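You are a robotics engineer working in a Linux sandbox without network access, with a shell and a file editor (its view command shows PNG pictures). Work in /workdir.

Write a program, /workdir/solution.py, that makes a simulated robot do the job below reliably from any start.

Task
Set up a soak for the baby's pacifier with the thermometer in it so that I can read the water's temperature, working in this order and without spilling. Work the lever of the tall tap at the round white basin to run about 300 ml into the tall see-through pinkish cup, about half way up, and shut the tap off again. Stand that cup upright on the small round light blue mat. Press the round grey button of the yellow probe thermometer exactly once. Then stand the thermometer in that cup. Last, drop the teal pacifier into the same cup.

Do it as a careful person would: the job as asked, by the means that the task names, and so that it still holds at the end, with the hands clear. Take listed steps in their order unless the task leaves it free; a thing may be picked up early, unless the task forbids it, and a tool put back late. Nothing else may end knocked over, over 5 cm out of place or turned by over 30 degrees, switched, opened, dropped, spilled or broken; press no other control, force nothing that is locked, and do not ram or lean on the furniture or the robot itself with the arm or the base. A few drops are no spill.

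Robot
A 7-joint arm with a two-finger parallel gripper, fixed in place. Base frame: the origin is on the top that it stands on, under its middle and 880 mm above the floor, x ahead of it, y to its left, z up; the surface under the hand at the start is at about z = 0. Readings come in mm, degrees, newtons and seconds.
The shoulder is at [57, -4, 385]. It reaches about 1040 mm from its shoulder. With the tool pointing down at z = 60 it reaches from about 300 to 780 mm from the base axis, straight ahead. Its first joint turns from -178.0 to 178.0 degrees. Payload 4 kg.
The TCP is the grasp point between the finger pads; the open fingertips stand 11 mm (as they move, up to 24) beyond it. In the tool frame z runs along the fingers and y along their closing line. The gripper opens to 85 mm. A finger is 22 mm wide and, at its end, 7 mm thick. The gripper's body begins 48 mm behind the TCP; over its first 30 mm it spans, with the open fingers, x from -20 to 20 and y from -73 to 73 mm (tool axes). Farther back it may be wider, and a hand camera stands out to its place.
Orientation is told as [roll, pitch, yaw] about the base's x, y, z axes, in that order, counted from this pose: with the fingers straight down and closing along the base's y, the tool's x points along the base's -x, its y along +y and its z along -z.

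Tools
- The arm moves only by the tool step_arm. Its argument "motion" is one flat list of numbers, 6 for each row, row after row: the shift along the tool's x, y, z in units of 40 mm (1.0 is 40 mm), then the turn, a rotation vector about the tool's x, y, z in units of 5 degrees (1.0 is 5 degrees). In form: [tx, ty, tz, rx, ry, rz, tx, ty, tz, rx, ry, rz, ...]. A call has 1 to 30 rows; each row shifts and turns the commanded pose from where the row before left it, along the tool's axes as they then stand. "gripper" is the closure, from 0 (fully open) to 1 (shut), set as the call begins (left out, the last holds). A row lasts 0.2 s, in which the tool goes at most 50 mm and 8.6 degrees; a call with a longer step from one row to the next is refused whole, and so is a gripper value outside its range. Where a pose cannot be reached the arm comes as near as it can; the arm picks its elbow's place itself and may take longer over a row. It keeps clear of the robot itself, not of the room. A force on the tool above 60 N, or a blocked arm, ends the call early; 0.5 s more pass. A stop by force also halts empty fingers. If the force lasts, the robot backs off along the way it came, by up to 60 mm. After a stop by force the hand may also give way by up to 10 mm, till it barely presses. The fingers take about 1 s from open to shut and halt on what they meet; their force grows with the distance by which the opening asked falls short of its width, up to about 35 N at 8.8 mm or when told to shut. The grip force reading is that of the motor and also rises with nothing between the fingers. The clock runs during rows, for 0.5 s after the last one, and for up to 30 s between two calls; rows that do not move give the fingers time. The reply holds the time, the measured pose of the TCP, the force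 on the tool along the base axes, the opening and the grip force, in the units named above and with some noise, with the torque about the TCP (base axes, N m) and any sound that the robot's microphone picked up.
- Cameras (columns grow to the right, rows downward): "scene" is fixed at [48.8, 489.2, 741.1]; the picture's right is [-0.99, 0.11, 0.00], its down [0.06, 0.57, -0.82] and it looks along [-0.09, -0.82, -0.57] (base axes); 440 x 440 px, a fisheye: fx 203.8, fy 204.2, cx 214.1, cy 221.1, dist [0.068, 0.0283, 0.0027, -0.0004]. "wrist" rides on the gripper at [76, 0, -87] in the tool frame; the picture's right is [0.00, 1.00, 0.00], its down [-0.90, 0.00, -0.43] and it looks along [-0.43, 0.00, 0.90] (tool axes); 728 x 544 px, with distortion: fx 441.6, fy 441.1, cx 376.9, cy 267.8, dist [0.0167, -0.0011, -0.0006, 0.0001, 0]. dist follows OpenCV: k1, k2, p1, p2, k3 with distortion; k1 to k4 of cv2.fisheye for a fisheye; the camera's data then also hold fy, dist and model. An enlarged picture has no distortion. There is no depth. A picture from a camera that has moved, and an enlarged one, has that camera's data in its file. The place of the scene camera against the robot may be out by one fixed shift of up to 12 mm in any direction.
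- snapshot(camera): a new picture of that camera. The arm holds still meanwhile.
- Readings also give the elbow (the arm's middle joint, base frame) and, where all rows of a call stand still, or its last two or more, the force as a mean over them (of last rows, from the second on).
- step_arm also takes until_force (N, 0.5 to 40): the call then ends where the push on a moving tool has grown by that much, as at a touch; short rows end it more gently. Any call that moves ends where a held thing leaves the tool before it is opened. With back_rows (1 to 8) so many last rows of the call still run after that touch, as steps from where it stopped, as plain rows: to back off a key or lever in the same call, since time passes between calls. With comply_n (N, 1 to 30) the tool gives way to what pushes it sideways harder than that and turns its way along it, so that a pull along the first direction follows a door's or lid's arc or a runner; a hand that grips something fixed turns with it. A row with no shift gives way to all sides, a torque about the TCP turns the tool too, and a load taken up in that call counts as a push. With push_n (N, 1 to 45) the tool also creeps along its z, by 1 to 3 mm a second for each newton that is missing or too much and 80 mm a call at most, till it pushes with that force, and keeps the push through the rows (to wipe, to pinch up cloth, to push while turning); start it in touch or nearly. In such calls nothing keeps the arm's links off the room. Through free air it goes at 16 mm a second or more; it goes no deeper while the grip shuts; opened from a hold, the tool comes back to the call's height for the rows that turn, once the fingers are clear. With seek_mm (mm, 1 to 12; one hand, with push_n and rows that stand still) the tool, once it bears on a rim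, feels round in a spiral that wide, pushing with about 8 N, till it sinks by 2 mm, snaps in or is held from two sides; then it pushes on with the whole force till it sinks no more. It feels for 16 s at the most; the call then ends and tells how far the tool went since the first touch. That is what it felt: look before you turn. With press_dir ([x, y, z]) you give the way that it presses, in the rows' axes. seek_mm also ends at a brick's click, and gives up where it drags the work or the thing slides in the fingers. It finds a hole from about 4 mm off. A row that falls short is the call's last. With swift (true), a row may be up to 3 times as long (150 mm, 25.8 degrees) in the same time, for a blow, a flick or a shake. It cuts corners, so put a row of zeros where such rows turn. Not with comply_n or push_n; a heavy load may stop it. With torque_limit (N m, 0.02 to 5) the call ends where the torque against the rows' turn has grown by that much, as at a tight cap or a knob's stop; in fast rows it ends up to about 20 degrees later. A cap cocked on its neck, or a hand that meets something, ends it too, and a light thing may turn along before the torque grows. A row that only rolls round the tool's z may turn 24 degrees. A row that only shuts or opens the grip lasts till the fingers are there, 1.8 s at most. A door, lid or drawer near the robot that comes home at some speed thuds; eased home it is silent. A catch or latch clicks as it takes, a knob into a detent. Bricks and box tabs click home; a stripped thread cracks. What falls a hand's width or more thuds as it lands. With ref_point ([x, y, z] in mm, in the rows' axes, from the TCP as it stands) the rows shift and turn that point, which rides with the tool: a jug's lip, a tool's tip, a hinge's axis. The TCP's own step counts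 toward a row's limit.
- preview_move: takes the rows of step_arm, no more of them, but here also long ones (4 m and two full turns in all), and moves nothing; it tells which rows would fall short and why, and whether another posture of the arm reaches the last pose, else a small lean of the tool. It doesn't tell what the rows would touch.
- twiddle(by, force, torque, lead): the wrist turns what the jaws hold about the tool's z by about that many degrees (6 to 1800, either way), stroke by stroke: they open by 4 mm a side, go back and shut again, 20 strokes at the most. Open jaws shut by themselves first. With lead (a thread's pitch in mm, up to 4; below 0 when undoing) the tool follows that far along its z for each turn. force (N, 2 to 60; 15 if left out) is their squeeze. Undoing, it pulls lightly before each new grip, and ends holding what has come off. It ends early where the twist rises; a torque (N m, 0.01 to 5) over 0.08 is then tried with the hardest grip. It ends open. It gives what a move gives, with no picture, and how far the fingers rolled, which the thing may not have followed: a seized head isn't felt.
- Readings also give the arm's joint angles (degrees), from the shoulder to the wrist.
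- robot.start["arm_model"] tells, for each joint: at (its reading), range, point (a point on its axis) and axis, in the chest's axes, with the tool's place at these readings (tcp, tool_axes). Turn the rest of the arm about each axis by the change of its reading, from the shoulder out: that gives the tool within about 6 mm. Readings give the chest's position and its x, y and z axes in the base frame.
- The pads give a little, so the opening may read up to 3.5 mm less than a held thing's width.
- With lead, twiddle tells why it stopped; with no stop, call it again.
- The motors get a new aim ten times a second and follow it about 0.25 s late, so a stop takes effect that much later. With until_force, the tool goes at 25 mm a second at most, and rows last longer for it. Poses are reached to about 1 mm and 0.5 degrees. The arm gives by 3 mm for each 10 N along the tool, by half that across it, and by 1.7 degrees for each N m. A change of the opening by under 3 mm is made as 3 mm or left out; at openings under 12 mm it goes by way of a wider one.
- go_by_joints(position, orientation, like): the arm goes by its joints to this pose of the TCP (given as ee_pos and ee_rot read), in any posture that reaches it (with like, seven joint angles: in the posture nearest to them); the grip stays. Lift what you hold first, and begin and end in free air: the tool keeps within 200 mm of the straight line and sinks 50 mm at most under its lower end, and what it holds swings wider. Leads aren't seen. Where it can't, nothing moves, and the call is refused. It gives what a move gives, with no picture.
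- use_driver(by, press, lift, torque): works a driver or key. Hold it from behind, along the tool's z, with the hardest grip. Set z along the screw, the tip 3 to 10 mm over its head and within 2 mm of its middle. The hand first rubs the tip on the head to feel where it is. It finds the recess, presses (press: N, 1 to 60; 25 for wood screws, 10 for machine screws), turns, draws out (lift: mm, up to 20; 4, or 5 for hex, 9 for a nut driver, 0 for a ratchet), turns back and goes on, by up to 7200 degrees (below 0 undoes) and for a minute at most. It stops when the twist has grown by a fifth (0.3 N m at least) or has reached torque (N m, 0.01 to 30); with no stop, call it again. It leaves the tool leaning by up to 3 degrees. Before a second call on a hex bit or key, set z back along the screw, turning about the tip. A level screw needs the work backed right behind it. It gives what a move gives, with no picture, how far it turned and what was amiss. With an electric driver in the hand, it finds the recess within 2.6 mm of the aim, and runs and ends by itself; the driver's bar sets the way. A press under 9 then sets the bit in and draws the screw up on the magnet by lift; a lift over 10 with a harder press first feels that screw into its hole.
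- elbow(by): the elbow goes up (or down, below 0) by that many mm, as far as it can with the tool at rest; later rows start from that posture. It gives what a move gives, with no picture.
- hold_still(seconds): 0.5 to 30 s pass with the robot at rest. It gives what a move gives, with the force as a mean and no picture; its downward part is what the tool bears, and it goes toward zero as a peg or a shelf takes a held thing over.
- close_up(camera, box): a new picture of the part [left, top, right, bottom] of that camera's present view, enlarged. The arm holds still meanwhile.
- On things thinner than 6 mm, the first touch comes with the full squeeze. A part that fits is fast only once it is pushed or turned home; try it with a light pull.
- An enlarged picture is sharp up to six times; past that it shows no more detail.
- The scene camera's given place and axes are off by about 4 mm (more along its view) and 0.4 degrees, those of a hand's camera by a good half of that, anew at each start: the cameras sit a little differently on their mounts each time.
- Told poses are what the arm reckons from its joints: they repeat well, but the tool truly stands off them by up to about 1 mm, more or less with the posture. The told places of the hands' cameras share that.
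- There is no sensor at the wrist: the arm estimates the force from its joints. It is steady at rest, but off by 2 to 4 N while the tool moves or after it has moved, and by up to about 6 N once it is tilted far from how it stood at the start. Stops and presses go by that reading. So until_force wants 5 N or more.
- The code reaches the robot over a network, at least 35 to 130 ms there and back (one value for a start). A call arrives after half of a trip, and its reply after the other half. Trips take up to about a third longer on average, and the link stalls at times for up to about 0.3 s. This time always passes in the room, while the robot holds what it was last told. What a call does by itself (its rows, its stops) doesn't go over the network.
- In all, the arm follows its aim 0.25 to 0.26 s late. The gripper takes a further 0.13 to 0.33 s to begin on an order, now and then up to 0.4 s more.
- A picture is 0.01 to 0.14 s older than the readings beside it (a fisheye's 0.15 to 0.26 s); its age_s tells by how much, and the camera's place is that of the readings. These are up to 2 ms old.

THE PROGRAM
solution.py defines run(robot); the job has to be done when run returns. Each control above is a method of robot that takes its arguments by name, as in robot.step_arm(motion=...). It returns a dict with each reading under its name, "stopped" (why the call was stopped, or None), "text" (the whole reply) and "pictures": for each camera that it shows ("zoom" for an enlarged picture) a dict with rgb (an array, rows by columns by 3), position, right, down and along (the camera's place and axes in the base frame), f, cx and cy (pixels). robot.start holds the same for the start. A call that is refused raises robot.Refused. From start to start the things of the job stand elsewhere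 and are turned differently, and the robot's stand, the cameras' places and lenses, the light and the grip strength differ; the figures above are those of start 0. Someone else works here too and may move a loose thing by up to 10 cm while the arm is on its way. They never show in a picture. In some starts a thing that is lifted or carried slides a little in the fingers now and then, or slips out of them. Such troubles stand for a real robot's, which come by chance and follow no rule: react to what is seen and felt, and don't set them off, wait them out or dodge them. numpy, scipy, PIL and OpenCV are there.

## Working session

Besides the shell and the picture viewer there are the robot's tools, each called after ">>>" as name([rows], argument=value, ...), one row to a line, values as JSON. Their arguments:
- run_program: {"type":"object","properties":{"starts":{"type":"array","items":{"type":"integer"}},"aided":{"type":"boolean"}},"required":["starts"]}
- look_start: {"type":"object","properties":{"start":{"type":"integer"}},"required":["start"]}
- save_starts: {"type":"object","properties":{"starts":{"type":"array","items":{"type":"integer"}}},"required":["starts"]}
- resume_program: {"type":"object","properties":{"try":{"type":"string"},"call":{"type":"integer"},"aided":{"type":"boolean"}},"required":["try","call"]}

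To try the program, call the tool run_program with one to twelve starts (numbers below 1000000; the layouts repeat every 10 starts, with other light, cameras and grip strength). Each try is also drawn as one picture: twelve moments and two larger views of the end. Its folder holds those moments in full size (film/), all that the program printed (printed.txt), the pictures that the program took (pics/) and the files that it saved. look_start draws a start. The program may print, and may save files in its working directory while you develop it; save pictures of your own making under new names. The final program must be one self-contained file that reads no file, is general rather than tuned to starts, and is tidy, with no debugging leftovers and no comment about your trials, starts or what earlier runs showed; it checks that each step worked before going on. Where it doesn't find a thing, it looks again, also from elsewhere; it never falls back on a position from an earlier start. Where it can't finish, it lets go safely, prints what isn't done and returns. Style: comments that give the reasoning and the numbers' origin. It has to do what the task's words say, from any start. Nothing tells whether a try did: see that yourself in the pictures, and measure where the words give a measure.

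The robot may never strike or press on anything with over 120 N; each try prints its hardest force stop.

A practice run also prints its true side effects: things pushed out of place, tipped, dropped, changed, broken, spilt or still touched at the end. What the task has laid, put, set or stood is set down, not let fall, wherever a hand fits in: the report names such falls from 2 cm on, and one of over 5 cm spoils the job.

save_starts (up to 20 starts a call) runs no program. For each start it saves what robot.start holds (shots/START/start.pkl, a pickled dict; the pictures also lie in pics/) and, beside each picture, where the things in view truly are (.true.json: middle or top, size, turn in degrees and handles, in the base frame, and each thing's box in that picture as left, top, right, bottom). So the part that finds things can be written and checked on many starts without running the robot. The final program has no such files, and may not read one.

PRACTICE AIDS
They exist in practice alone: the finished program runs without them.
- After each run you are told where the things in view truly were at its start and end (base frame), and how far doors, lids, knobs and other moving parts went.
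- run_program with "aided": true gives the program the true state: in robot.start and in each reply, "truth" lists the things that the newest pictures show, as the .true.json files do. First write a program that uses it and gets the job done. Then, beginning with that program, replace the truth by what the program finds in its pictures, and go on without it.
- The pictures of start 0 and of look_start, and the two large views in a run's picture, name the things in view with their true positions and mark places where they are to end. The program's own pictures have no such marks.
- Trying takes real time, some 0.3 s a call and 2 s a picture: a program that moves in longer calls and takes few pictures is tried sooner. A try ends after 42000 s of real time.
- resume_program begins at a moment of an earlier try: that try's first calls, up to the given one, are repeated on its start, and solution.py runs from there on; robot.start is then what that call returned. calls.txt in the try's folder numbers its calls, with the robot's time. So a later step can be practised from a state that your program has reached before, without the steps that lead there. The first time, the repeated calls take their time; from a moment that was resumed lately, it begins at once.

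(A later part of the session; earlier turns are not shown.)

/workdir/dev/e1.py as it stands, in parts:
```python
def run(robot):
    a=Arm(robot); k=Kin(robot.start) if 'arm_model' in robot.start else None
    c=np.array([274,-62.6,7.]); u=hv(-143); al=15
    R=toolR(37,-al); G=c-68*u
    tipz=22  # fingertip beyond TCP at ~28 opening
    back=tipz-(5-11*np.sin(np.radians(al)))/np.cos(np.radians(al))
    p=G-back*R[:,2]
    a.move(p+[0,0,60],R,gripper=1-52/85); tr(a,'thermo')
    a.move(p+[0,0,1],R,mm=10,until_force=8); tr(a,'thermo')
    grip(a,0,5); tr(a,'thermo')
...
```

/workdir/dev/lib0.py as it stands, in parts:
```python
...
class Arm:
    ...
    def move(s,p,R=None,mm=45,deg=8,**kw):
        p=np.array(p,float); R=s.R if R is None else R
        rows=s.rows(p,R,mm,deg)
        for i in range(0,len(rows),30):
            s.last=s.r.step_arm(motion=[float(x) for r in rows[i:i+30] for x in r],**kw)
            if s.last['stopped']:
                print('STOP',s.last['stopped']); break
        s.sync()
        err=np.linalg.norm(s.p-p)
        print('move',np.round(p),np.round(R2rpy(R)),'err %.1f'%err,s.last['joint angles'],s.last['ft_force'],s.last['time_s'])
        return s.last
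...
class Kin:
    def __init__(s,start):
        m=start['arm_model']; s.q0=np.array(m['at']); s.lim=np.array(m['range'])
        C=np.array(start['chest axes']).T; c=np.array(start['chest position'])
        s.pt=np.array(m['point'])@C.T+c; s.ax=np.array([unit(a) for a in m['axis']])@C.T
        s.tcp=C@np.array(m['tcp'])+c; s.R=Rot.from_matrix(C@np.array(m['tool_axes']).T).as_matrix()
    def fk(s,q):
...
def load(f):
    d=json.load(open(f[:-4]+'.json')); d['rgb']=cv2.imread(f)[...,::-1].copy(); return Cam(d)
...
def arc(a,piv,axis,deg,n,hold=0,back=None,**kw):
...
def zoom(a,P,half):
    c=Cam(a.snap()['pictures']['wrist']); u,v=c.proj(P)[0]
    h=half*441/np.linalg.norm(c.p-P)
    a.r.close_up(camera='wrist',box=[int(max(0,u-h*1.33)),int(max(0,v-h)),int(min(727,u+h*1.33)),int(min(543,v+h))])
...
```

View /tmp/m.png

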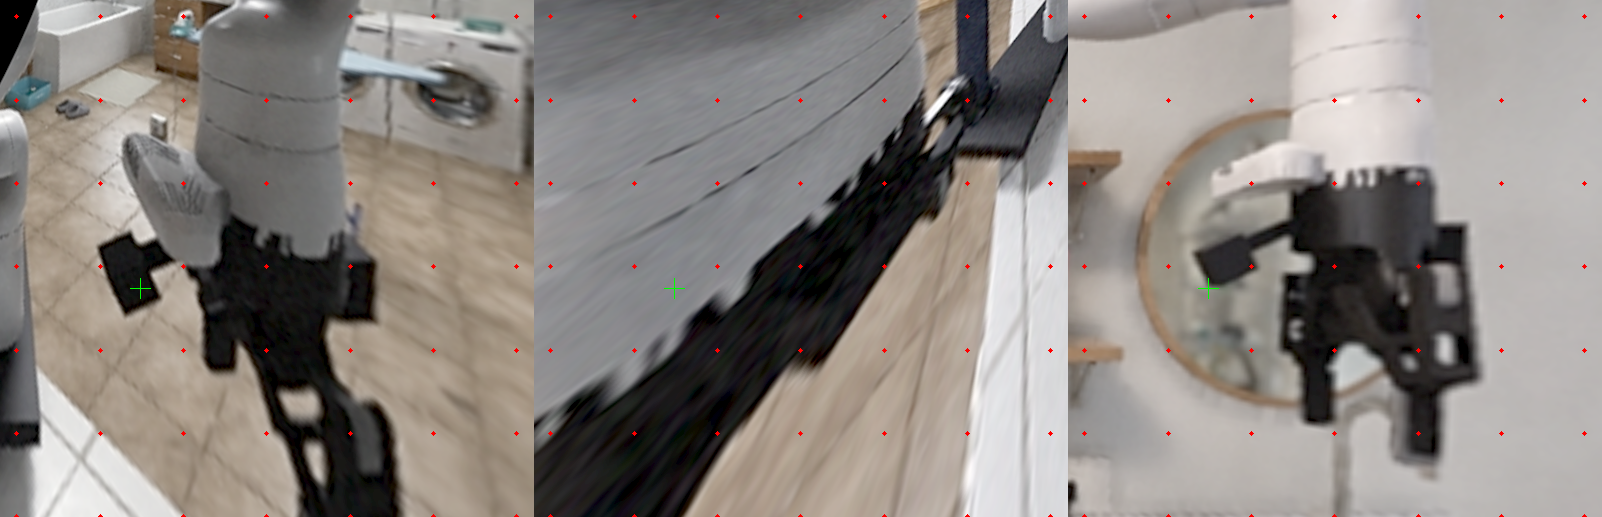

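```bash
mkdir -p /workdir/src; cd /workdir/src; cat > a_base.py <<'E'
"""Fill the cup at the tap, stand it on the mat, and put the thermometer and the pacifier in.

Everything is found with the wrist camera, by laying the known outline of a thing over the
picture. Free moves are checked against a model of the arm and of what was seen on the counter.
Lengths are in mm and angles in degrees, in the robot's base frame unless said otherwise.
"""
import itertools

import cv2
import numpy as np
from scipy import ndimage
from scipy.spatial import cKDTree
from scipy.spatial.transform import Rotation

UP = np.array([0.0, 0.0, 1.0])
TOOL_DOWN = np.diag([-1.0, 1.0, -1.0])   # the pose from which roll, pitch and yaw are counted
CAMERA_AT = np.array([76.0, 0.0, -87.0])  # wrist camera in the tool frame, from the data sheet
CAMERA_DIP = 25.5                         # it looks this far in toward the fingers
FULL_OPENING = 85.0

# Shapes of the things, as measured in wrist pictures.
CUP_HEIGHT, CUP_FOOT_R, CUP_RIM_R = 135.0, 36.0, 49.5
CUP_WALL, CUP_FLOOR = 1.5, 3.0
MAT_R, MAT_HEIGHT = 46.0, 4.0
BASIN_R, BASIN_HEIGHT, BASIN_FLOOR = 190.0, 119.0, 12.0
BASIN_PROFILE = [(0, 8), (105, 8), (150, 40), (178, 85), (187, 116)]  # radius, height

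# The tap in the basin's frame: origin under the drain, x along the wall (away from the lever's
# side), y away from the wall. Each tube is a centre line and a radius.
SPOUT = np.array([0.0, -70.0, 330.0])
TAP_TUBES = [
    ([(0, -250, 20), (0, -250, 158)], 20.0),
    ([(0, -250, 170), (0, -250, 345)], 11.0),
    ([(0, -228, 378), (0, -175, 400)], 11.0),
    ([(0, -145, 400), (0, -92, 378)], 11.0),
    ([(0, -70, 355), (0, -70, 332)], 11.0),
]
LEVER_PIVOT = np.array([-36.0, -250.0, 135.0])  # the lever is an upright pin that tips toward y
LEVER_LENGTH, LEVER_R = 89.0, 6.0
WALL_Y, SHELF_Y, SHELF_END_X, SHELF_UNDERSIDE = -400.0, -240.0, -290.0, 455.0


class Failed(Exception):
    """A step of the job cannot be done."""


# ---------------------------------------------------------------- geometry

def heading(azimuth):
    """Level unit vector(s) at an azimuth."""
    a = np.radians(azimuth)
    return np.stack([np.cos(a), np.sin(a), np.zeros_like(a)], axis=-1)


def azimuth_of(v):
    return float(np.degrees(np.arctan2(v[1], v[0])))


def turn(axis, angle):
    return Rotation.from_rotvec(np.asarray(axis, float) * angle, degrees=True).as_matrix()


def tool_axes(azimuth, tilt, lean=0.0):
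    """Tool pointing `tilt` from straight down toward `azimuth`, the camera on that side.

    `lean` then rolls it about the level line toward the azimuth.
    """
    ahead, t = heading(azimuth), np.radians(tilt)
    z = np.sin(t) * ahead - np.cos(t) * UP
    x = np.cos(t) * ahead + np.sin(t) * UP
    return turn(ahead, lean) @ np.column_stack([x, np.cross(z, x), z])


def camera_pose(target, azimuth, slant, distance):
    """Tool pose whose camera looks at `target` toward `azimuth`, `slant` from straight down."""
    axes = tool_axes(azimuth, slant + CAMERA_DIP)
    eye = target - distance * tool_axes(azimuth, slant)[:, 2]
    return eye - axes @ CAMERA_AT, axes


def at_height(p, z):
    return np.array([p[0], p[1], z], float)


def level_distance(a, b):
    return np.linalg.norm((np.asarray(a) - np.asarray(b))[..., :2], axis=-1)


def polyline(corners, step):
    """Points about `step` apart along straight pieces."""
    corners = np.asarray(corners, float)
    return np.vstack([np.linspace(a, b, int(np.linalg.norm(b - a) / step) + 2)
                      for a, b in zip(corners, corners[1:])])


def lathe(profile, step=7.0):
    """Points on the surface that a (radius, height) profile sweeps about the z axis."""
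    return np.vstack([r * heading(np.linspace(0, 360, int(2 * np.pi * r / step) + 1,
                                              endpoint=False)) + z * UP
                      for r, z in polyline(profile, step)])


def cup_radius(height):
    return CUP_FOOT_R + (CUP_RIM_R - CUP_FOOT_R) * height / CUP_HEIGHT


def water_volume(level):
    """Millilitres in the cup when the water stands `level` above its foot (a cone's frustum)."""
    r0, r1 = cup_radius(CUP_FLOOR) - CUP_WALL, cup_radius(level) - CUP_WALL
    return np.pi * (level - CUP_FLOOR) * (r0 * r0 + r0 * r1 + r1 * r1) / 3000.0


class Basin:
    """The basin's frame: where its drain is and which way the counter runs."""

    def __init__(self, x, y, azimuth):
        self.origin, self.azimuth = np.array([x, y, 0.0]), float(azimuth)
        self.axes = turn(UP, azimuth)

    def to_base(self, p):
        return np.asarray(p, float) @ self.axes.T + self.origin

    def from_base(self, p):
        return (np.asarray(p, float) - self.origin) @ self.axes


def finger_reach(opening):
    """How far the fingertips stand beyond the TCP: 11 mm open and 24 mm shut, along an arc."""
    return 24.0 - 13.0 * (opening / FULL_OPENING) ** 2.5


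def hand_spheres(opening):
    """Spheres (x, y, z, radius; tool frame) that cover fingers, knuckles, body and cameras."""
    tip, half = finger_reach(opening), opening / 2
    knuckle = 42.0 + 10.0 * opening / FULL_OPENING  # the hand is 127 wide shut and 146 open
    one_side = [(x, half + 5, tip - back, 7) for x in (-5, 5) for back in (6, 18, 31)]
    one_side += [(0, half + 12, tip - 46, 15), (0, (half + 12 + knuckle) / 2, tip - 58, 19),
                 (0, knuckle, -66, 22), (0, 22, -68, 22), (55, 28, -160, 25)]
    middle = [(0, 0, -105, 40), (0, 0, -140, 44), (78, 0, -98, 25), (50, 0, -115, 15),
              (60, 0, -160, 25)]
    one_side = np.array(one_side, float)
    return np.vstack([one_side, one_side * [1, -1, 1, 1], middle])

E
cat > b_arm.py <<'E'

# ---------------------------------------------------------------- the arm and its surroundings

class Kinematics:
    """The arm's model, for many postures (rows of seven joint angles) at once."""

    def __init__(self, start):
        model, chest = start["arm_model"], np.array(start["chest axes"]).T
        origin = np.array(start["chest position"])
        self.home = np.array(model["at"])
        self.low, self.high = np.array(model["range"]).T
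        self.points = np.array(model["point"]) @ chest.T + origin
        self.axes = np.array(model["axis"]) @ chest.T
        self.axes /= np.linalg.norm(self.axes, axis=1, keepdims=True)
        self.tcp = chest @ model["tcp"] + origin
        self.tool = Rotation.from_matrix(chest @ np.array(model["tool_axes"]).T).as_matrix()

    def forward(self, q):
        """TCP, tool axes, and a point and direction of each joint's axis."""
        angles = np.radians(q - self.home)
        rot, shift = np.tile(np.eye(3), (len(q), 1, 1)), np.zeros((len(q), 3))
        points, axes = [], []
        for point, axis, angle in zip(self.points, self.axes, angles.T):
            points.append(rot @ point + shift)
            axes.append(rot @ axis)
            rot = rot @ Rotation.from_rotvec(np.outer(angle, axis)).as_matrix()
            shift = points[-1] - rot @ point
        return rot @ self.tcp + shift, rot @ self.tool, np.stack(points, 1), np.stack(axes, 1)

    def solve(self, q, position, axes, steps, tidy=0.0):
        """Move postures to a pose by the least joint motion, which is also what step_arm does.

        `tidy` draws the spare freedom toward an elbow on top and a wrist in mid range.
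        Returns the postures and whether each arrived, 2 degrees inside the joints' ranges.
        """
        arm = 300.0  # weighs a shift against a turn
        for step in range(steps + 1):
            tcp, tool, points, joints = self.forward(q)
            twist = Rotation.from_matrix(axes @ tool.transpose(0, 2, 1)).as_rotvec()
            error = np.hstack([(position - tcp) / arm, twist])
            if step == steps:
                return q, np.linalg.norm(error, axis=1) < 0.006
            moves = np.concatenate([np.cross(joints, tcp[:, None] - points) / arm, joints], 2)
            inverse = moves @ np.linalg.inv(moves.transpose(0, 2, 1) @ moves + 1e-3 * np.eye(6))
            change = np.degrees(inverse @ error[..., None])[..., 0]
            if step < steps - 6:
                pull = -tidy * (q * [0, 0, 1, 0, 0.3, 0, 0.3])[..., None]
                change += (pull - inverse @ (moves.transpose(0, 2, 1) @ pull))[..., 0]
            change /= np.maximum(1, np.abs(change).max(axis=1, keepdims=True) / 20)
            q = np.clip(q + change, self.low + 2, self.high - 2)

    def spheres(self, q, hand):
        """Centres (postures x spheres x 3) and radii that cover the hand and the arm's links."""
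        tcp, tool, points, _ = self.forward(q)
        centres = [tcp[:, None] + hand[:, :3] @ tool.transpose(0, 2, 1)]
        radii = [hand[:, 3]]
        for inner, outer, count, radius in ((5, 6, 5, 48), (3, 5, 7, 52), (2, 3, 4, 56)):
            share = np.linspace(0, 0.85, count)[:, None]
            centres.append(points[:, [inner]] * (1 - share) + points[:, [outer]] * share)
            radii.append(np.full(count, radius))
        return np.concatenate(centres, 1), np.concatenate(radii)


class Room:
    """What the arm has to keep clear of: the counter, the wall, and named clouds of points."""

    FAR = 60.0  # gaps wider than this all count the same

    def __init__(self):
        self.basin, self.clouds = None, {}

    def set(self, name, points):
        self.clouds[name] = cKDTree(points)

    def forget(self, name):
        self.clouds.pop(name, None)

    def set_basin(self, basin):
        self.basin = basin
        self.set("basin", basin.to_base(lathe(BASIN_PROFILE)))
        line = polyline([p for corners, _ in TAP_TUBES for p in corners], 6.0)
        radius = np.where(line[:, 2] < 170, 20.0, 11.0)[:, None]
        self.set("tap", basin.to_base(np.vstack(
            [line + radius * d for d in np.vstack([np.eye(3), -np.eye(3)])])))
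        self.set("lever", basin.to_base(polyline([LEVER_PIVOT, LEVER_PIVOT + LEVER_LENGTH * UP], 6)))

    def gaps(self, centres, radii, ignore=()):
        """The narrowest gap between the spheres and anything else, for each posture."""
        gap = np.full(centres.shape[:2], np.inf) if "counter" in ignore else centres[..., 2]
        if self.basin is not None:
            x, y, z = np.moveaxis(self.basin.from_base(centres), -1, 0)
            shelves = np.maximum([x - SHELF_END_X, y - SHELF_Y, SHELF_UNDERSIDE - z], 0)
            gap = np.minimum(gap, np.minimum(y - WALL_Y, np.linalg.norm(shelves, axis=0)))
        for name, tree in self.clouds.items():
            if name not in ignore:
                reach = self.FAR + radii.max()
                gap = np.minimum(gap, tree.query(centres, distance_upper_bound=reach)[0])
        return np.minimum((gap - radii).min(axis=1), self.FAR)


class Arm:
    """Moves the arm, and keeps its newest readings."""

    def __init__(self, robot, room):
        self.robot, self.room = robot, room
        self.model = Kinematics(robot.start)
        self.random = np.random.default_rng(0)
        self.load = np.zeros((0, 4))  # spheres round what the hand holds, in the tool frame
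        self.take(robot.start)

    def take(self, reply):
        self.reply = reply
        self.position = np.array(reply["ee_pos"], float)
        self.axes = Rotation.from_euler("xyz", reply["ee_rot"], degrees=True).as_matrix() @ TOOL_DOWN
        self.joints = np.array(reply["joint angles"], float)
        self.opening = reply["width"]
        return reply

    def look(self):
        return View(self.robot.snapshot(camera="wrist")["pictures"]["wrist"], self)

    def grip(self, opening):
        self.take(self.robot.step_arm(motion=[0.0] * 12, gripper=1 - opening / FULL_OPENING))

    def follow(self, poses, **options):
        """One row for each pose, 30 rows to a call. Returns why it stopped early, or None."""
        for first in range(0, len(poses), 30):
            rows, (p, axes) = [], (self.position, self.axes)
            for next_p, next_axes in poses[first:first + 30]:
                rows += list(axes.T @ (next_p - p) / 40)
                rows += list(Rotation.from_matrix(axes.T @ next_axes).as_rotvec(degrees=True) / 5)
                p, axes = next_p, next_axes
            reply = self.take(self.robot.step_arm(motion=[float(r) for r in rows], **options))
            if reply["stopped"]:
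                return reply["stopped"]
        return None

    def line_to(self, position, axes, speed, smooth=True):
        """Poses 0.2 s apart on a straight line, by default starting and ending gently."""
        twist = Rotation.from_matrix(axes @ self.axes.T).as_rotvec()
        # A degree of turn counts as 6 mm, so that both limits of a row are met at about 240 mm/s.
        length = max(np.linalg.norm(position - self.position), 6 * np.degrees(np.linalg.norm(twist)))
        count = int(length * (np.pi / 2 if smooth else 1) / (0.2 * speed)) + 1
        shares = np.arange(1, count + 1) / count
        shares = (1 - np.cos(np.pi * shares)) / 2 if smooth else shares
        return [(self.position + s * (position - self.position),
                 Rotation.from_rotvec(s * twist).as_matrix() @ self.axes) for s in shares]

    def move(self, position, axes=None, speed=200.0):
        """A straight move that has to arrive."""
        stopped = self.follow(self.line_to(position, self.axes if axes is None else axes, speed))
        if stopped or np.linalg.norm(self.position - position) > 12:
            raise Failed(f"the arm did not get to {np.round(position)} ({stopped or 'out of reach'})")

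    def feel(self, position, axes=None, speed=25.0, force=6.0):
        """A slow straight move that ends at a touch. Returns whether it touched."""
        poses = self.line_to(position, self.axes if axes is None else axes, speed, smooth=False)
        return self.follow(poses, until_force=force) is not None

    def gaps(self, q, opening=None, ignore=(), load=None):
        hand = np.vstack([hand_spheres(self.opening if opening is None else opening),
                          self.load if load is None else load])
        centres, radii = self.model.spheres(q, hand)
        # The robot's own column, 55 mm round its first joint, is in the way of the hand only.
        own = centres[:, :len(hand)] - self.model.points[0] * [1, 1, 0]
        own[..., 2] = np.maximum(own[..., 2] - self.model.points[1, 2], 0)
        own = (np.linalg.norm(own, axis=2) - 55 - hand[:, 3]).min(axis=1)
        return np.minimum(own, self.room.gaps(centres, radii, ignore))

    def trace(self, q, ways):
        """Postures along straight moves through each way's poses, and which ways can be done."""
        postures, done = [q], np.ones(len(q), bool)
        for leg in range(len(ways[0])):
            p0, axes0 = self.model.forward(q)[:2]
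            p1, axes1 = (np.array([way[leg][k] for way in ways]) for k in (0, 1))
            twist = Rotation.from_matrix(axes1 @ axes0.transpose(0, 2, 1)).as_rotvec()
            count = int(max(np.linalg.norm(p1 - p0, axis=1).max() / 25, np.abs(twist).max() / 0.1)) + 1
            for s in np.arange(1, count + 1) / count:
                axes = Rotation.from_rotvec(s * twist).as_matrix() @ axes0
                q, arrived = self.model.solve(q, p0 + s * (p1 - p0), axes, 5)
                postures.append(q)
                done &= arrived
        return np.stack(postures, 1), done

    def rank(self, ways, costs=None, gap=3.0, **check):
        """Ways (lists of poses) that are in reach and clear, best first: (index, first posture)."""
        costs = np.zeros(len(ways)) if costs is None else np.asarray(costs, float)
        # Seeds: the present posture, and elbow on top with the wrist rolled to either side.
        seeds = [[-azimuth_of(way[0][0]), 45, 0, 95, j5, j6, j7] for way in ways
                 for j5, j6, j7 in ((0, 30, 0), (0, 30, 120), (0, 30, -120), (80, -30, 60),
                                    (-80, -30, -60))]
        seeds = np.array(seeds, float) * [-1, 1, 1, 1, 1, 1, 1]
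        index = np.r_[np.repeat(np.arange(len(ways)), 5), np.arange(len(ways))]
        seeds = np.vstack([seeds, np.tile(self.joints, (len(ways), 1))])
        p, axes = (np.array([ways[i][0][k] for i in index]) for k in (0, 1))
        q, arrived = self.model.solve(seeds, p, axes, 40, tidy=0.2)
        arrived &= q[:, 1] > -15  # leaning over backward leaves the joints too little range
        _, distinct = np.unique(np.c_[index, np.round(q / 15)][arrived], axis=0, return_index=True)
        q, index = q[arrived][distinct], index[arrived][distinct]
        if len(q):
            postures, done = self.trace(q, [ways[i] for i in index])
            postures, index = postures[done], index[done]
        if not len(index):
            return []
        gaps = self.gaps(postures.reshape(-1, 7), **check).reshape(len(index), -1).min(axis=1)
        spare = np.minimum(postures - self.model.low, self.model.high - postures).min(axis=(1, 2))
        # A point of cost stands for about 10 degrees of joint travel.
        cost = (costs[index] + np.maximum(25 - gaps, 0) ** 2 / 10 + np.maximum(10 - spare, 0)
                + np.abs(postures[:, 0] - self.joints).max(axis=1) / 10
                + np.abs(postures[:, 0, 2]) / 15)
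        return [(index[i], postures[i, 0]) for i in np.argsort(cost) if gaps[i] >= gap]

    def route(self, goal):
        """Postures that lead to `goal` by clear straight lines in joint space, or None."""
        def narrowest(starts, ends):
            share = np.linspace(0, 1, 20)[:, None, None]
            q = (starts * (1 - share) + ends * share).reshape(-1, 7)
            return self.gaps(q).reshape(20, -1).min(axis=0)

        wanted = min(30.0, self.gaps(np.array([self.joints, goal])).min() - 3)
        if narrowest(self.joints[None], goal[None])[0] >= wanted:
            return [goal]
        for spread in (10, 20, 35):
            share = self.random.uniform(0.1, 0.9, (80, 1))
            vias = self.joints + share * (goal - self.joints) + self.random.normal(0, spread, (80, 7))
            vias[:, 1] -= spread  # a more upright upper arm lifts the hand
            vias = np.clip(vias, self.model.low + 5, self.model.high - 5)
            vias = vias[self.gaps(vias) >= wanted]
            if len(vias):
                vias = vias[np.minimum(narrowest(self.joints, vias), narrowest(vias, goal)) >= wanted]
            if len(vias):
                length = np.linalg.norm(vias - self.joints, axis=1) + np.linalg.norm(vias - goal, axis=1)
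                return [vias[np.argmin(length)], goal]
        return None

    def swing(self, goal):
        """Go to a posture along the straight line in joint space."""
        start = self.joints
        tcp, axes = self.model.forward(np.linspace(start, goal, 9))[:2]
        # go_by_joints refuses arcs that sink 50 mm or bulge 200 mm: those go in two halves.
        bulge = np.linalg.norm(tcp - np.linspace(tcp[0], tcp[-1], 9), axis=1).max()
        if bulge > 150 or tcp[:, 2].min() < min(tcp[0, 2], tcp[-1, 2]) - 35:
            self.swing((start + goal) / 2)
            return self.swing(goal)
        angles = Rotation.from_matrix(axes[-1] @ TOOL_DOWN).as_euler("xyz", degrees=True)
        reply = self.take(self.robot.go_by_joints(
            position=tcp[-1].tolist(), orientation=angles.tolist(), like=goal.tolist()))
        if reply["stopped"]:
            raise Failed(f"the arm was stopped on its way ({reply['stopped']})")

    def reach(self, ways, costs=None, **check):
        """Go to the first pose of the best way that can be got to. Returns its index, or None."""
        for index, posture in self.rank(ways, costs, **check)[:8]:
            route = self.route(posture)
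            if route is None:
                continue
            try:
                for goal in route:
                    self.swing(goal)
            except self.robot.Refused:
                continue
            return index
        return None

E
cat > c_view.py <<'E'

# ---------------------------------------------------------------- pictures

class View:
    """A wrist picture with its camera, in colours that do not depend on the light."""

    def __init__(self, picture, arm):
        self.eye = np.array(picture["position"], float)
        self.axes = np.column_stack([picture["right"], picture["down"], picture["along"]])
        self.focal = np.array([picture["f"], picture.get("fy", picture["f"])])
        self.centre = np.array([picture["cx"], picture["cy"]])
        self.distortion = np.array(picture.get("dist", np.zeros(5)), float)
        rgb = picture["rgb"].astype(np.float32)
        self.valid = np.ones(rgb.shape[:2], np.uint8)
        self.hide_hand(arm)
        # Logarithms turn shade into an offset. The brighter, colourless part of any picture here
        # is white tile or basin, which gives the colour of the light.
        log = np.log(cv2.GaussianBlur(rgb, (0, 0), 0.7) + 12)
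        seen = log[::3, ::3][self.valid[::3, ::3] > 0]
        seen = seen[(seen.max(axis=1) < np.log(262)) & (np.ptp(seen, axis=1) < 0.3)]
        bright = seen[seen.mean(axis=1) >= np.percentile(seen.mean(axis=1), 50)]
        red, green, blue = np.moveaxis(log - np.median(bright, axis=0), -1, 0)
        self.light = (red + green + blue) / 3
        self.red = red - green    # above 0 toward red, below 0 toward teal
        self.blue = blue - green  # above 0 toward blue, below 0 toward yellow

    def hide_hand(self, arm):
        """Blank the fingers out, by drawing the hand's model over the picture."""
        for sphere in hand_spheres(arm.opening):
            if sphere[2] > -70:
                centre = arm.position + arm.axes @ sphere[:3]
                skin = centre + (sphere[3] + 2) * lathe([(0, -1), (0.8, -0.7), (1, 0), (0.8, 0.7), (0, 1)], 0.5)
                hull = cv2.convexHull(np.int32(np.clip(self.project(skin), -4000, 4000)))
                cv2.fillConvexPoly(self.valid, hull, 0)

    def project(self, points):
        local = (points - self.eye) @ self.axes
        flat = np.clip(local[..., :2] / np.maximum(local[..., 2:], 1.0), -3, 3)
        r2 = (flat ** 2).sum(axis=-1, keepdims=True)
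        flat = flat * (1 + self.distortion[0] * r2 + self.distortion[1] * r2 * r2)
        return flat * self.focal + self.centre

    def rays(self, pixels):
        """Directions through pixels, scaled to 1 along the view."""
        flat = (np.asarray(pixels, float) - self.centre) / self.focal
        r2 = (flat ** 2).sum(axis=-1, keepdims=True)
        flat = flat / (1 + self.distortion[0] * r2 + self.distortion[1] * r2 * r2)
        return np.concatenate([flat, np.ones_like(r2)], axis=-1) @ self.axes.T

    def on_plane(self, pixels, z):
        rays = self.rays(pixels)
        return self.eye + rays * (z - self.eye[2]) / np.minimum(rays[..., 2:], -1e-3)

    def sample(self, image, pixels):
        """Values of one of this view's images at pixels; NaN outside and behind the fingers."""
        flat = np.float32(pixels).reshape(-1, 2)
        padded = np.zeros((-(-len(flat) // 1024) * 1024, 2), np.float32)  # remap wants short rows
        padded[:len(flat)] = flat
        image = np.where(self.valid > 0, image, np.nan).astype(np.float32)
        values = cv2.remap(image, padded.reshape(-1, 1024, 2), None, cv2.INTER_LINEAR,
                           borderValue=np.nan)
        return values.ravel()[:len(flat)].reshape(pixels.shape[:-1])

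    def plan(self, middle, half, step):
        """A square grid of level points about `middle`, and the pixels that show them."""
        ticks = np.arange(-half, half + step / 2, step)
        points = middle + np.stack([*np.meshgrid(ticks, ticks), np.zeros((len(ticks),) * 2)], -1)
        return points, self.project(points)

E
cd /workdir/dev; cat > off.py <<'E'
import glob,os,pickle,json,time,sys
for _f in sorted(glob.glob('/workdir/src/[a-x]_*.py')): exec(compile(open(_f).read(),_f,'exec'))
np.set_printoptions(precision=1,suppress=True,linewidth=160)
class FakeArm:
    def __init__(s,d,w=85.):
        C=np.column_stack([d['right'],d['down'],d['along']])
        CAMR=np.array([[0,1,0],[-.9021,0,-.4316],[-.4316,0,.9021]]).T
        s.axes=C@CAMR.T; s.position=np.array(d['position'])-s.axes@CAMERA_AT; s.opening=w
def mk(d,w=85.):
    v=View(d,FakeArm(d,w)); v.rgb=d['rgb']; return v
def loadv(f,w=85.):
    d=json.load(open(f[:-4]+'.json')); d['rgb']=cv2.imread(f)[...,::-1].copy(); return mk(d,w)
def start(i): return pickle.load(open(f'/workdir/shots/{i}/start.pkl','rb'))
def tile(ims,cols,out='/tmp/m.png',s=1.):
    ims=[cv2.resize(i,None,fx=s,fy=s,interpolation=cv2.INTER_AREA) for i in ims]
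    while len(ims)%cols: ims.append(ims[0]*0)
    cv2.imwrite(out,np.vstack([np.hstack(ims[i:i+cols]) for i in range(0,len(ims),cols)]))
def g8(x,lo,hi): return cv2.cvtColor(np.uint8(np.clip(np.nan_to_num((x-lo)/(hi-lo)),0,1)*255),cv2.COLOR_GRAY2BGR)
def dots(im,uv,col=(0,0,255),r=1):
    for p in np.reshape(uv,(-1,2)):
        if np.all(np.abs(p)<5000): cv2.circle(im,(int(round(p[0]*16)),int(round(p[1]*16))),int(r*16),col,-1,cv2.LINE_AA,4)
LAY={0:(0,0),1:(0,100),2:(-45,0),3:(45,50),4:(0,0),5:(45,0),6:(0,100),7:(45,0),8:(0,100),9:(0,0)}
def true_basin(i):
    a,s=LAY[i%10]; p=turn(UP,a)@[900-s,-230,0]; return Basin(p[0],p[1],a)
E
python3 - <<'E'
exec(open('/workdir/dev/off.py').read())
ims=[]
for f,w in [('004_start0/pics/005',85),('008_start0/pics/030',42),('008_start0/pics/035',11.6)]:
    v=loadv(f'/workdir/runs/{f}_wrist.png',w); im=v.rgb[...,::-1].copy()
    im[v.valid==0,2]=160
    b=true_basin(0)
    dots(im,v.project(b.to_base(lathe(BASIN_PROFILE,30))),(255,0,0))
    for c,r in TAP_TUBES: dots(im,v.project(b.to_base(polyline(c,8))),(0,255,0))
    dots(im,v.project(b.to_base(polyline([LEVER_PIVOT,LEVER_PIVOT+89*UP],8))),(0,255,0))
    ims.append(im)
tile(ims,3)
E
```

```text
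(no output)
```

View /tmp/m.png

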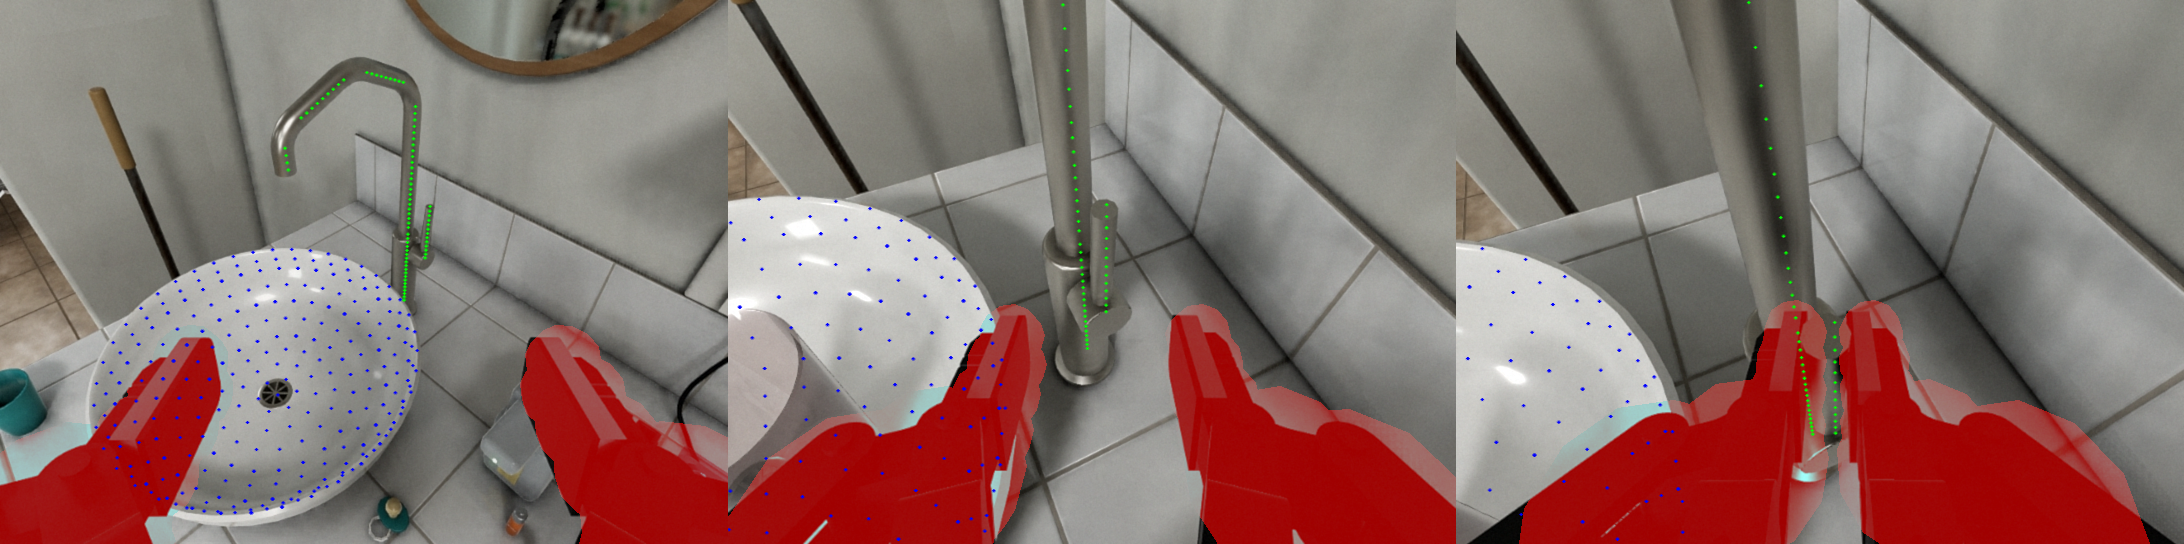

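```bash
cd /workdir; ls; ls src dev runs; cat src/a_base.py
```

```text
dev
m_scene0.png
m_scene1.png
m_wrist0.png
m_wrist1.png
pics
runs
shots
solution.py
src
start0
t1.py
dev:
e1.py
lib0.py
mont.py
off.py
t2.py
t3.py

runs:
002_start3
003_start0
004_start0
005_start0
006_start0
007_start0
008_start0
009_start0
010_start0
011_start0
012_start0

src:
a_base.py
b_arm.py
c_view.py
"""Fill the cup at the tap, stand it on the mat, and put the thermometer and the pacifier in.

Everything is found with the wrist camera, by laying the known outline of a thing over the
picture. Free moves are checked against a model of the arm and of what was seen on the counter.
Lengths are in mm and angles in degrees, in the robot's base frame unless said otherwise.
"""
import itertools

import cv2
import numpy as np
from scipy import ndimage
from scipy.spatial import cKDTree
from scipy.spatial.transform import Rotation

UP = np.array([0.0, 0.0, 1.0])
TOOL_DOWN = np.diag([-1.0, 1.0, -1.0])   # the pose from which roll, pitch and yaw are counted
CAMERA_AT = np.array([76.0, 0.0, -87.0])  # wrist camera in the tool frame, from the data sheet
CAMERA_DIP = 25.5                         # it looks this far in toward the fingers
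FULL_OPENING = 85.0

# Shapes of the things, as measured in wrist pictures.
CUP_HEIGHT, CUP_FOOT_R, CUP_RIM_R = 135.0, 36.0, 49.5
CUP_WALL, CUP_FLOOR = 1.5, 3.0
MAT_R, MAT_HEIGHT = 46.0, 4.0
BASIN_R, BASIN_HEIGHT, BASIN_FLOOR = 190.0, 119.0, 12.0
BASIN_PROFILE = [(0, 8), (105, 8), (150, 40), (178, 85), (187, 116)]  # radius, height

# The tap in the basin's frame: origin under the drain, x along the wall (away from the lever's
# side), y away from the wall. Each tube is a centre line and a radius.
SPOUT = np.array([0.0, -70.0, 330.0])
TAP_TUBES = [
    ([(0, -250, 20), (0, -250, 158)], 20.0),
    ([(0, -250, 170), (0, -250, 345)], 11.0),
    ([(0, -228, 378), (0, -175, 400)], 11.0),
    ([(0, -145, 400), (0, -92, 378)], 11.0),
    ([(0, -70, 355), (0, -70, 332)], 11.0),
]
LEVER_PIVOT = np.array([-36.0, -250.0, 135.0])  # the lever is an upright pin that tips toward y
LEVER_LENGTH, LEVER_R = 89.0, 6.0
WALL_Y, SHELF_Y, SHELF_END_X, SHELF_UNDERSIDE = -400.0, -240.0, -290.0, 455.0


class Failed(Exception):
    """A step of the job cannot be done."""


# ---------------------------------------------------------------- geometry

def heading(azimuth):
    """Level unit vector(s) at an azimuth."""
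    a = np.radians(azimuth)
    return np.stack([np.cos(a), np.sin(a), np.zeros_like(a)], axis=-1)


def azimuth_of(v):
    return float(np.degrees(np.arctan2(v[1], v[0])))


def turn(axis, angle):
    return Rotation.from_rotvec(np.asarray(axis, float) * angle, degrees=True).as_matrix()


def tool_axes(azimuth, tilt, lean=0.0):
    """Tool pointing `tilt` from straight down toward `azimuth`, the camera on that side.

    `lean` then rolls it about the level line toward the azimuth.
    """
    ahead, t = heading(azimuth), np.radians(tilt)
    z = np.sin(t) * ahead - np.cos(t) * UP
    x = np.cos(t) * ahead + np.sin(t) * UP
    return turn(ahead, lean) @ np.column_stack([x, np.cross(z, x), z])


def camera_pose(target, azimuth, slant, distance):
    """Tool pose whose camera looks at `target` toward `azimuth`, `slant` from straight down."""
    axes = tool_axes(azimuth, slant + CAMERA_DIP)
    eye = target - distance * tool_axes(azimuth, slant)[:, 2]
    return eye - axes @ CAMERA_AT, axes


def at_height(p, z):
    return np.array([p[0], p[1], z], float)


def level_distance(a, b):
    return np.linalg.norm((np.asarray(a) - np.asarray(b))[..., :2], axis=-1)


def polyline(corners, step):
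    """Points about `step` apart along straight pieces."""
    corners = np.asarray(corners, float)
    return np.vstack([np.linspace(a, b, int(np.linalg.norm(b - a) / step) + 2)
                      for a, b in zip(corners, corners[1:])])


def lathe(profile, step=7.0):
    """Points on the surface that a (radius, height) profile sweeps about the z axis."""
    return np.vstack([r * heading(np.linspace(0, 360, int(2 * np.pi * r / step) + 1,
                                              endpoint=False)) + z * UP
                      for r, z in polyline(profile, step)])


def cup_radius(height):
    return CUP_FOOT_R + (CUP_RIM_R - CUP_FOOT_R) * height / CUP_HEIGHT


def water_volume(level):
    """Millilitres in the cup when the water stands `level` above its foot (a cone's frustum)."""
    r0, r1 = cup_radius(CUP_FLOOR) - CUP_WALL, cup_radius(level) - CUP_WALL
    return np.pi * (level - CUP_FLOOR) * (r0 * r0 + r0 * r1 + r1 * r1) / 3000.0


class Basin:
    """The basin's frame: where its drain is and which way the counter runs."""

    def __init__(self, x, y, azimuth):
        self.origin, self.azimuth = np.array([x, y, 0.0]), float(azimuth)
        self.axes = turn(UP, azimuth)

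    def to_base(self, p):
        return np.asarray(p, float) @ self.axes.T + self.origin

    def from_base(self, p):
        return (np.asarray(p, float) - self.origin) @ self.axes


def finger_reach(opening):
    """How far the fingertips stand beyond the TCP: 11 mm open and 24 mm shut, along an arc."""
    return 24.0 - 13.0 * (opening / FULL_OPENING) ** 2.5


def hand_spheres(opening):
    """Spheres (x, y, z, radius; tool frame) that cover fingers, knuckles, body and cameras."""
    tip, half = finger_reach(opening), opening / 2
    knuckle = 42.0 + 10.0 * opening / FULL_OPENING  # the hand is 127 wide shut and 146 open
    one_side = [(x, half + 5, tip - back, 7) for x in (-5, 5) for back in (6, 18, 31)]
    one_side += [(0, half + 12, tip - 46, 15), (0, (half + 12 + knuckle) / 2, tip - 58, 19),
                 (0, knuckle, -66, 22), (0, 22, -68, 22), (55, 28, -160, 25)]
    middle = [(0, 0, -105, 40), (0, 0, -140, 44), (78, 0, -98, 25), (50, 0, -115, 15),
              (60, 0, -160, 25)]
    one_side = np.array(one_side, float)
    return np.vstack([one_side, one_side * [1, -1, 1, 1], middle])
```

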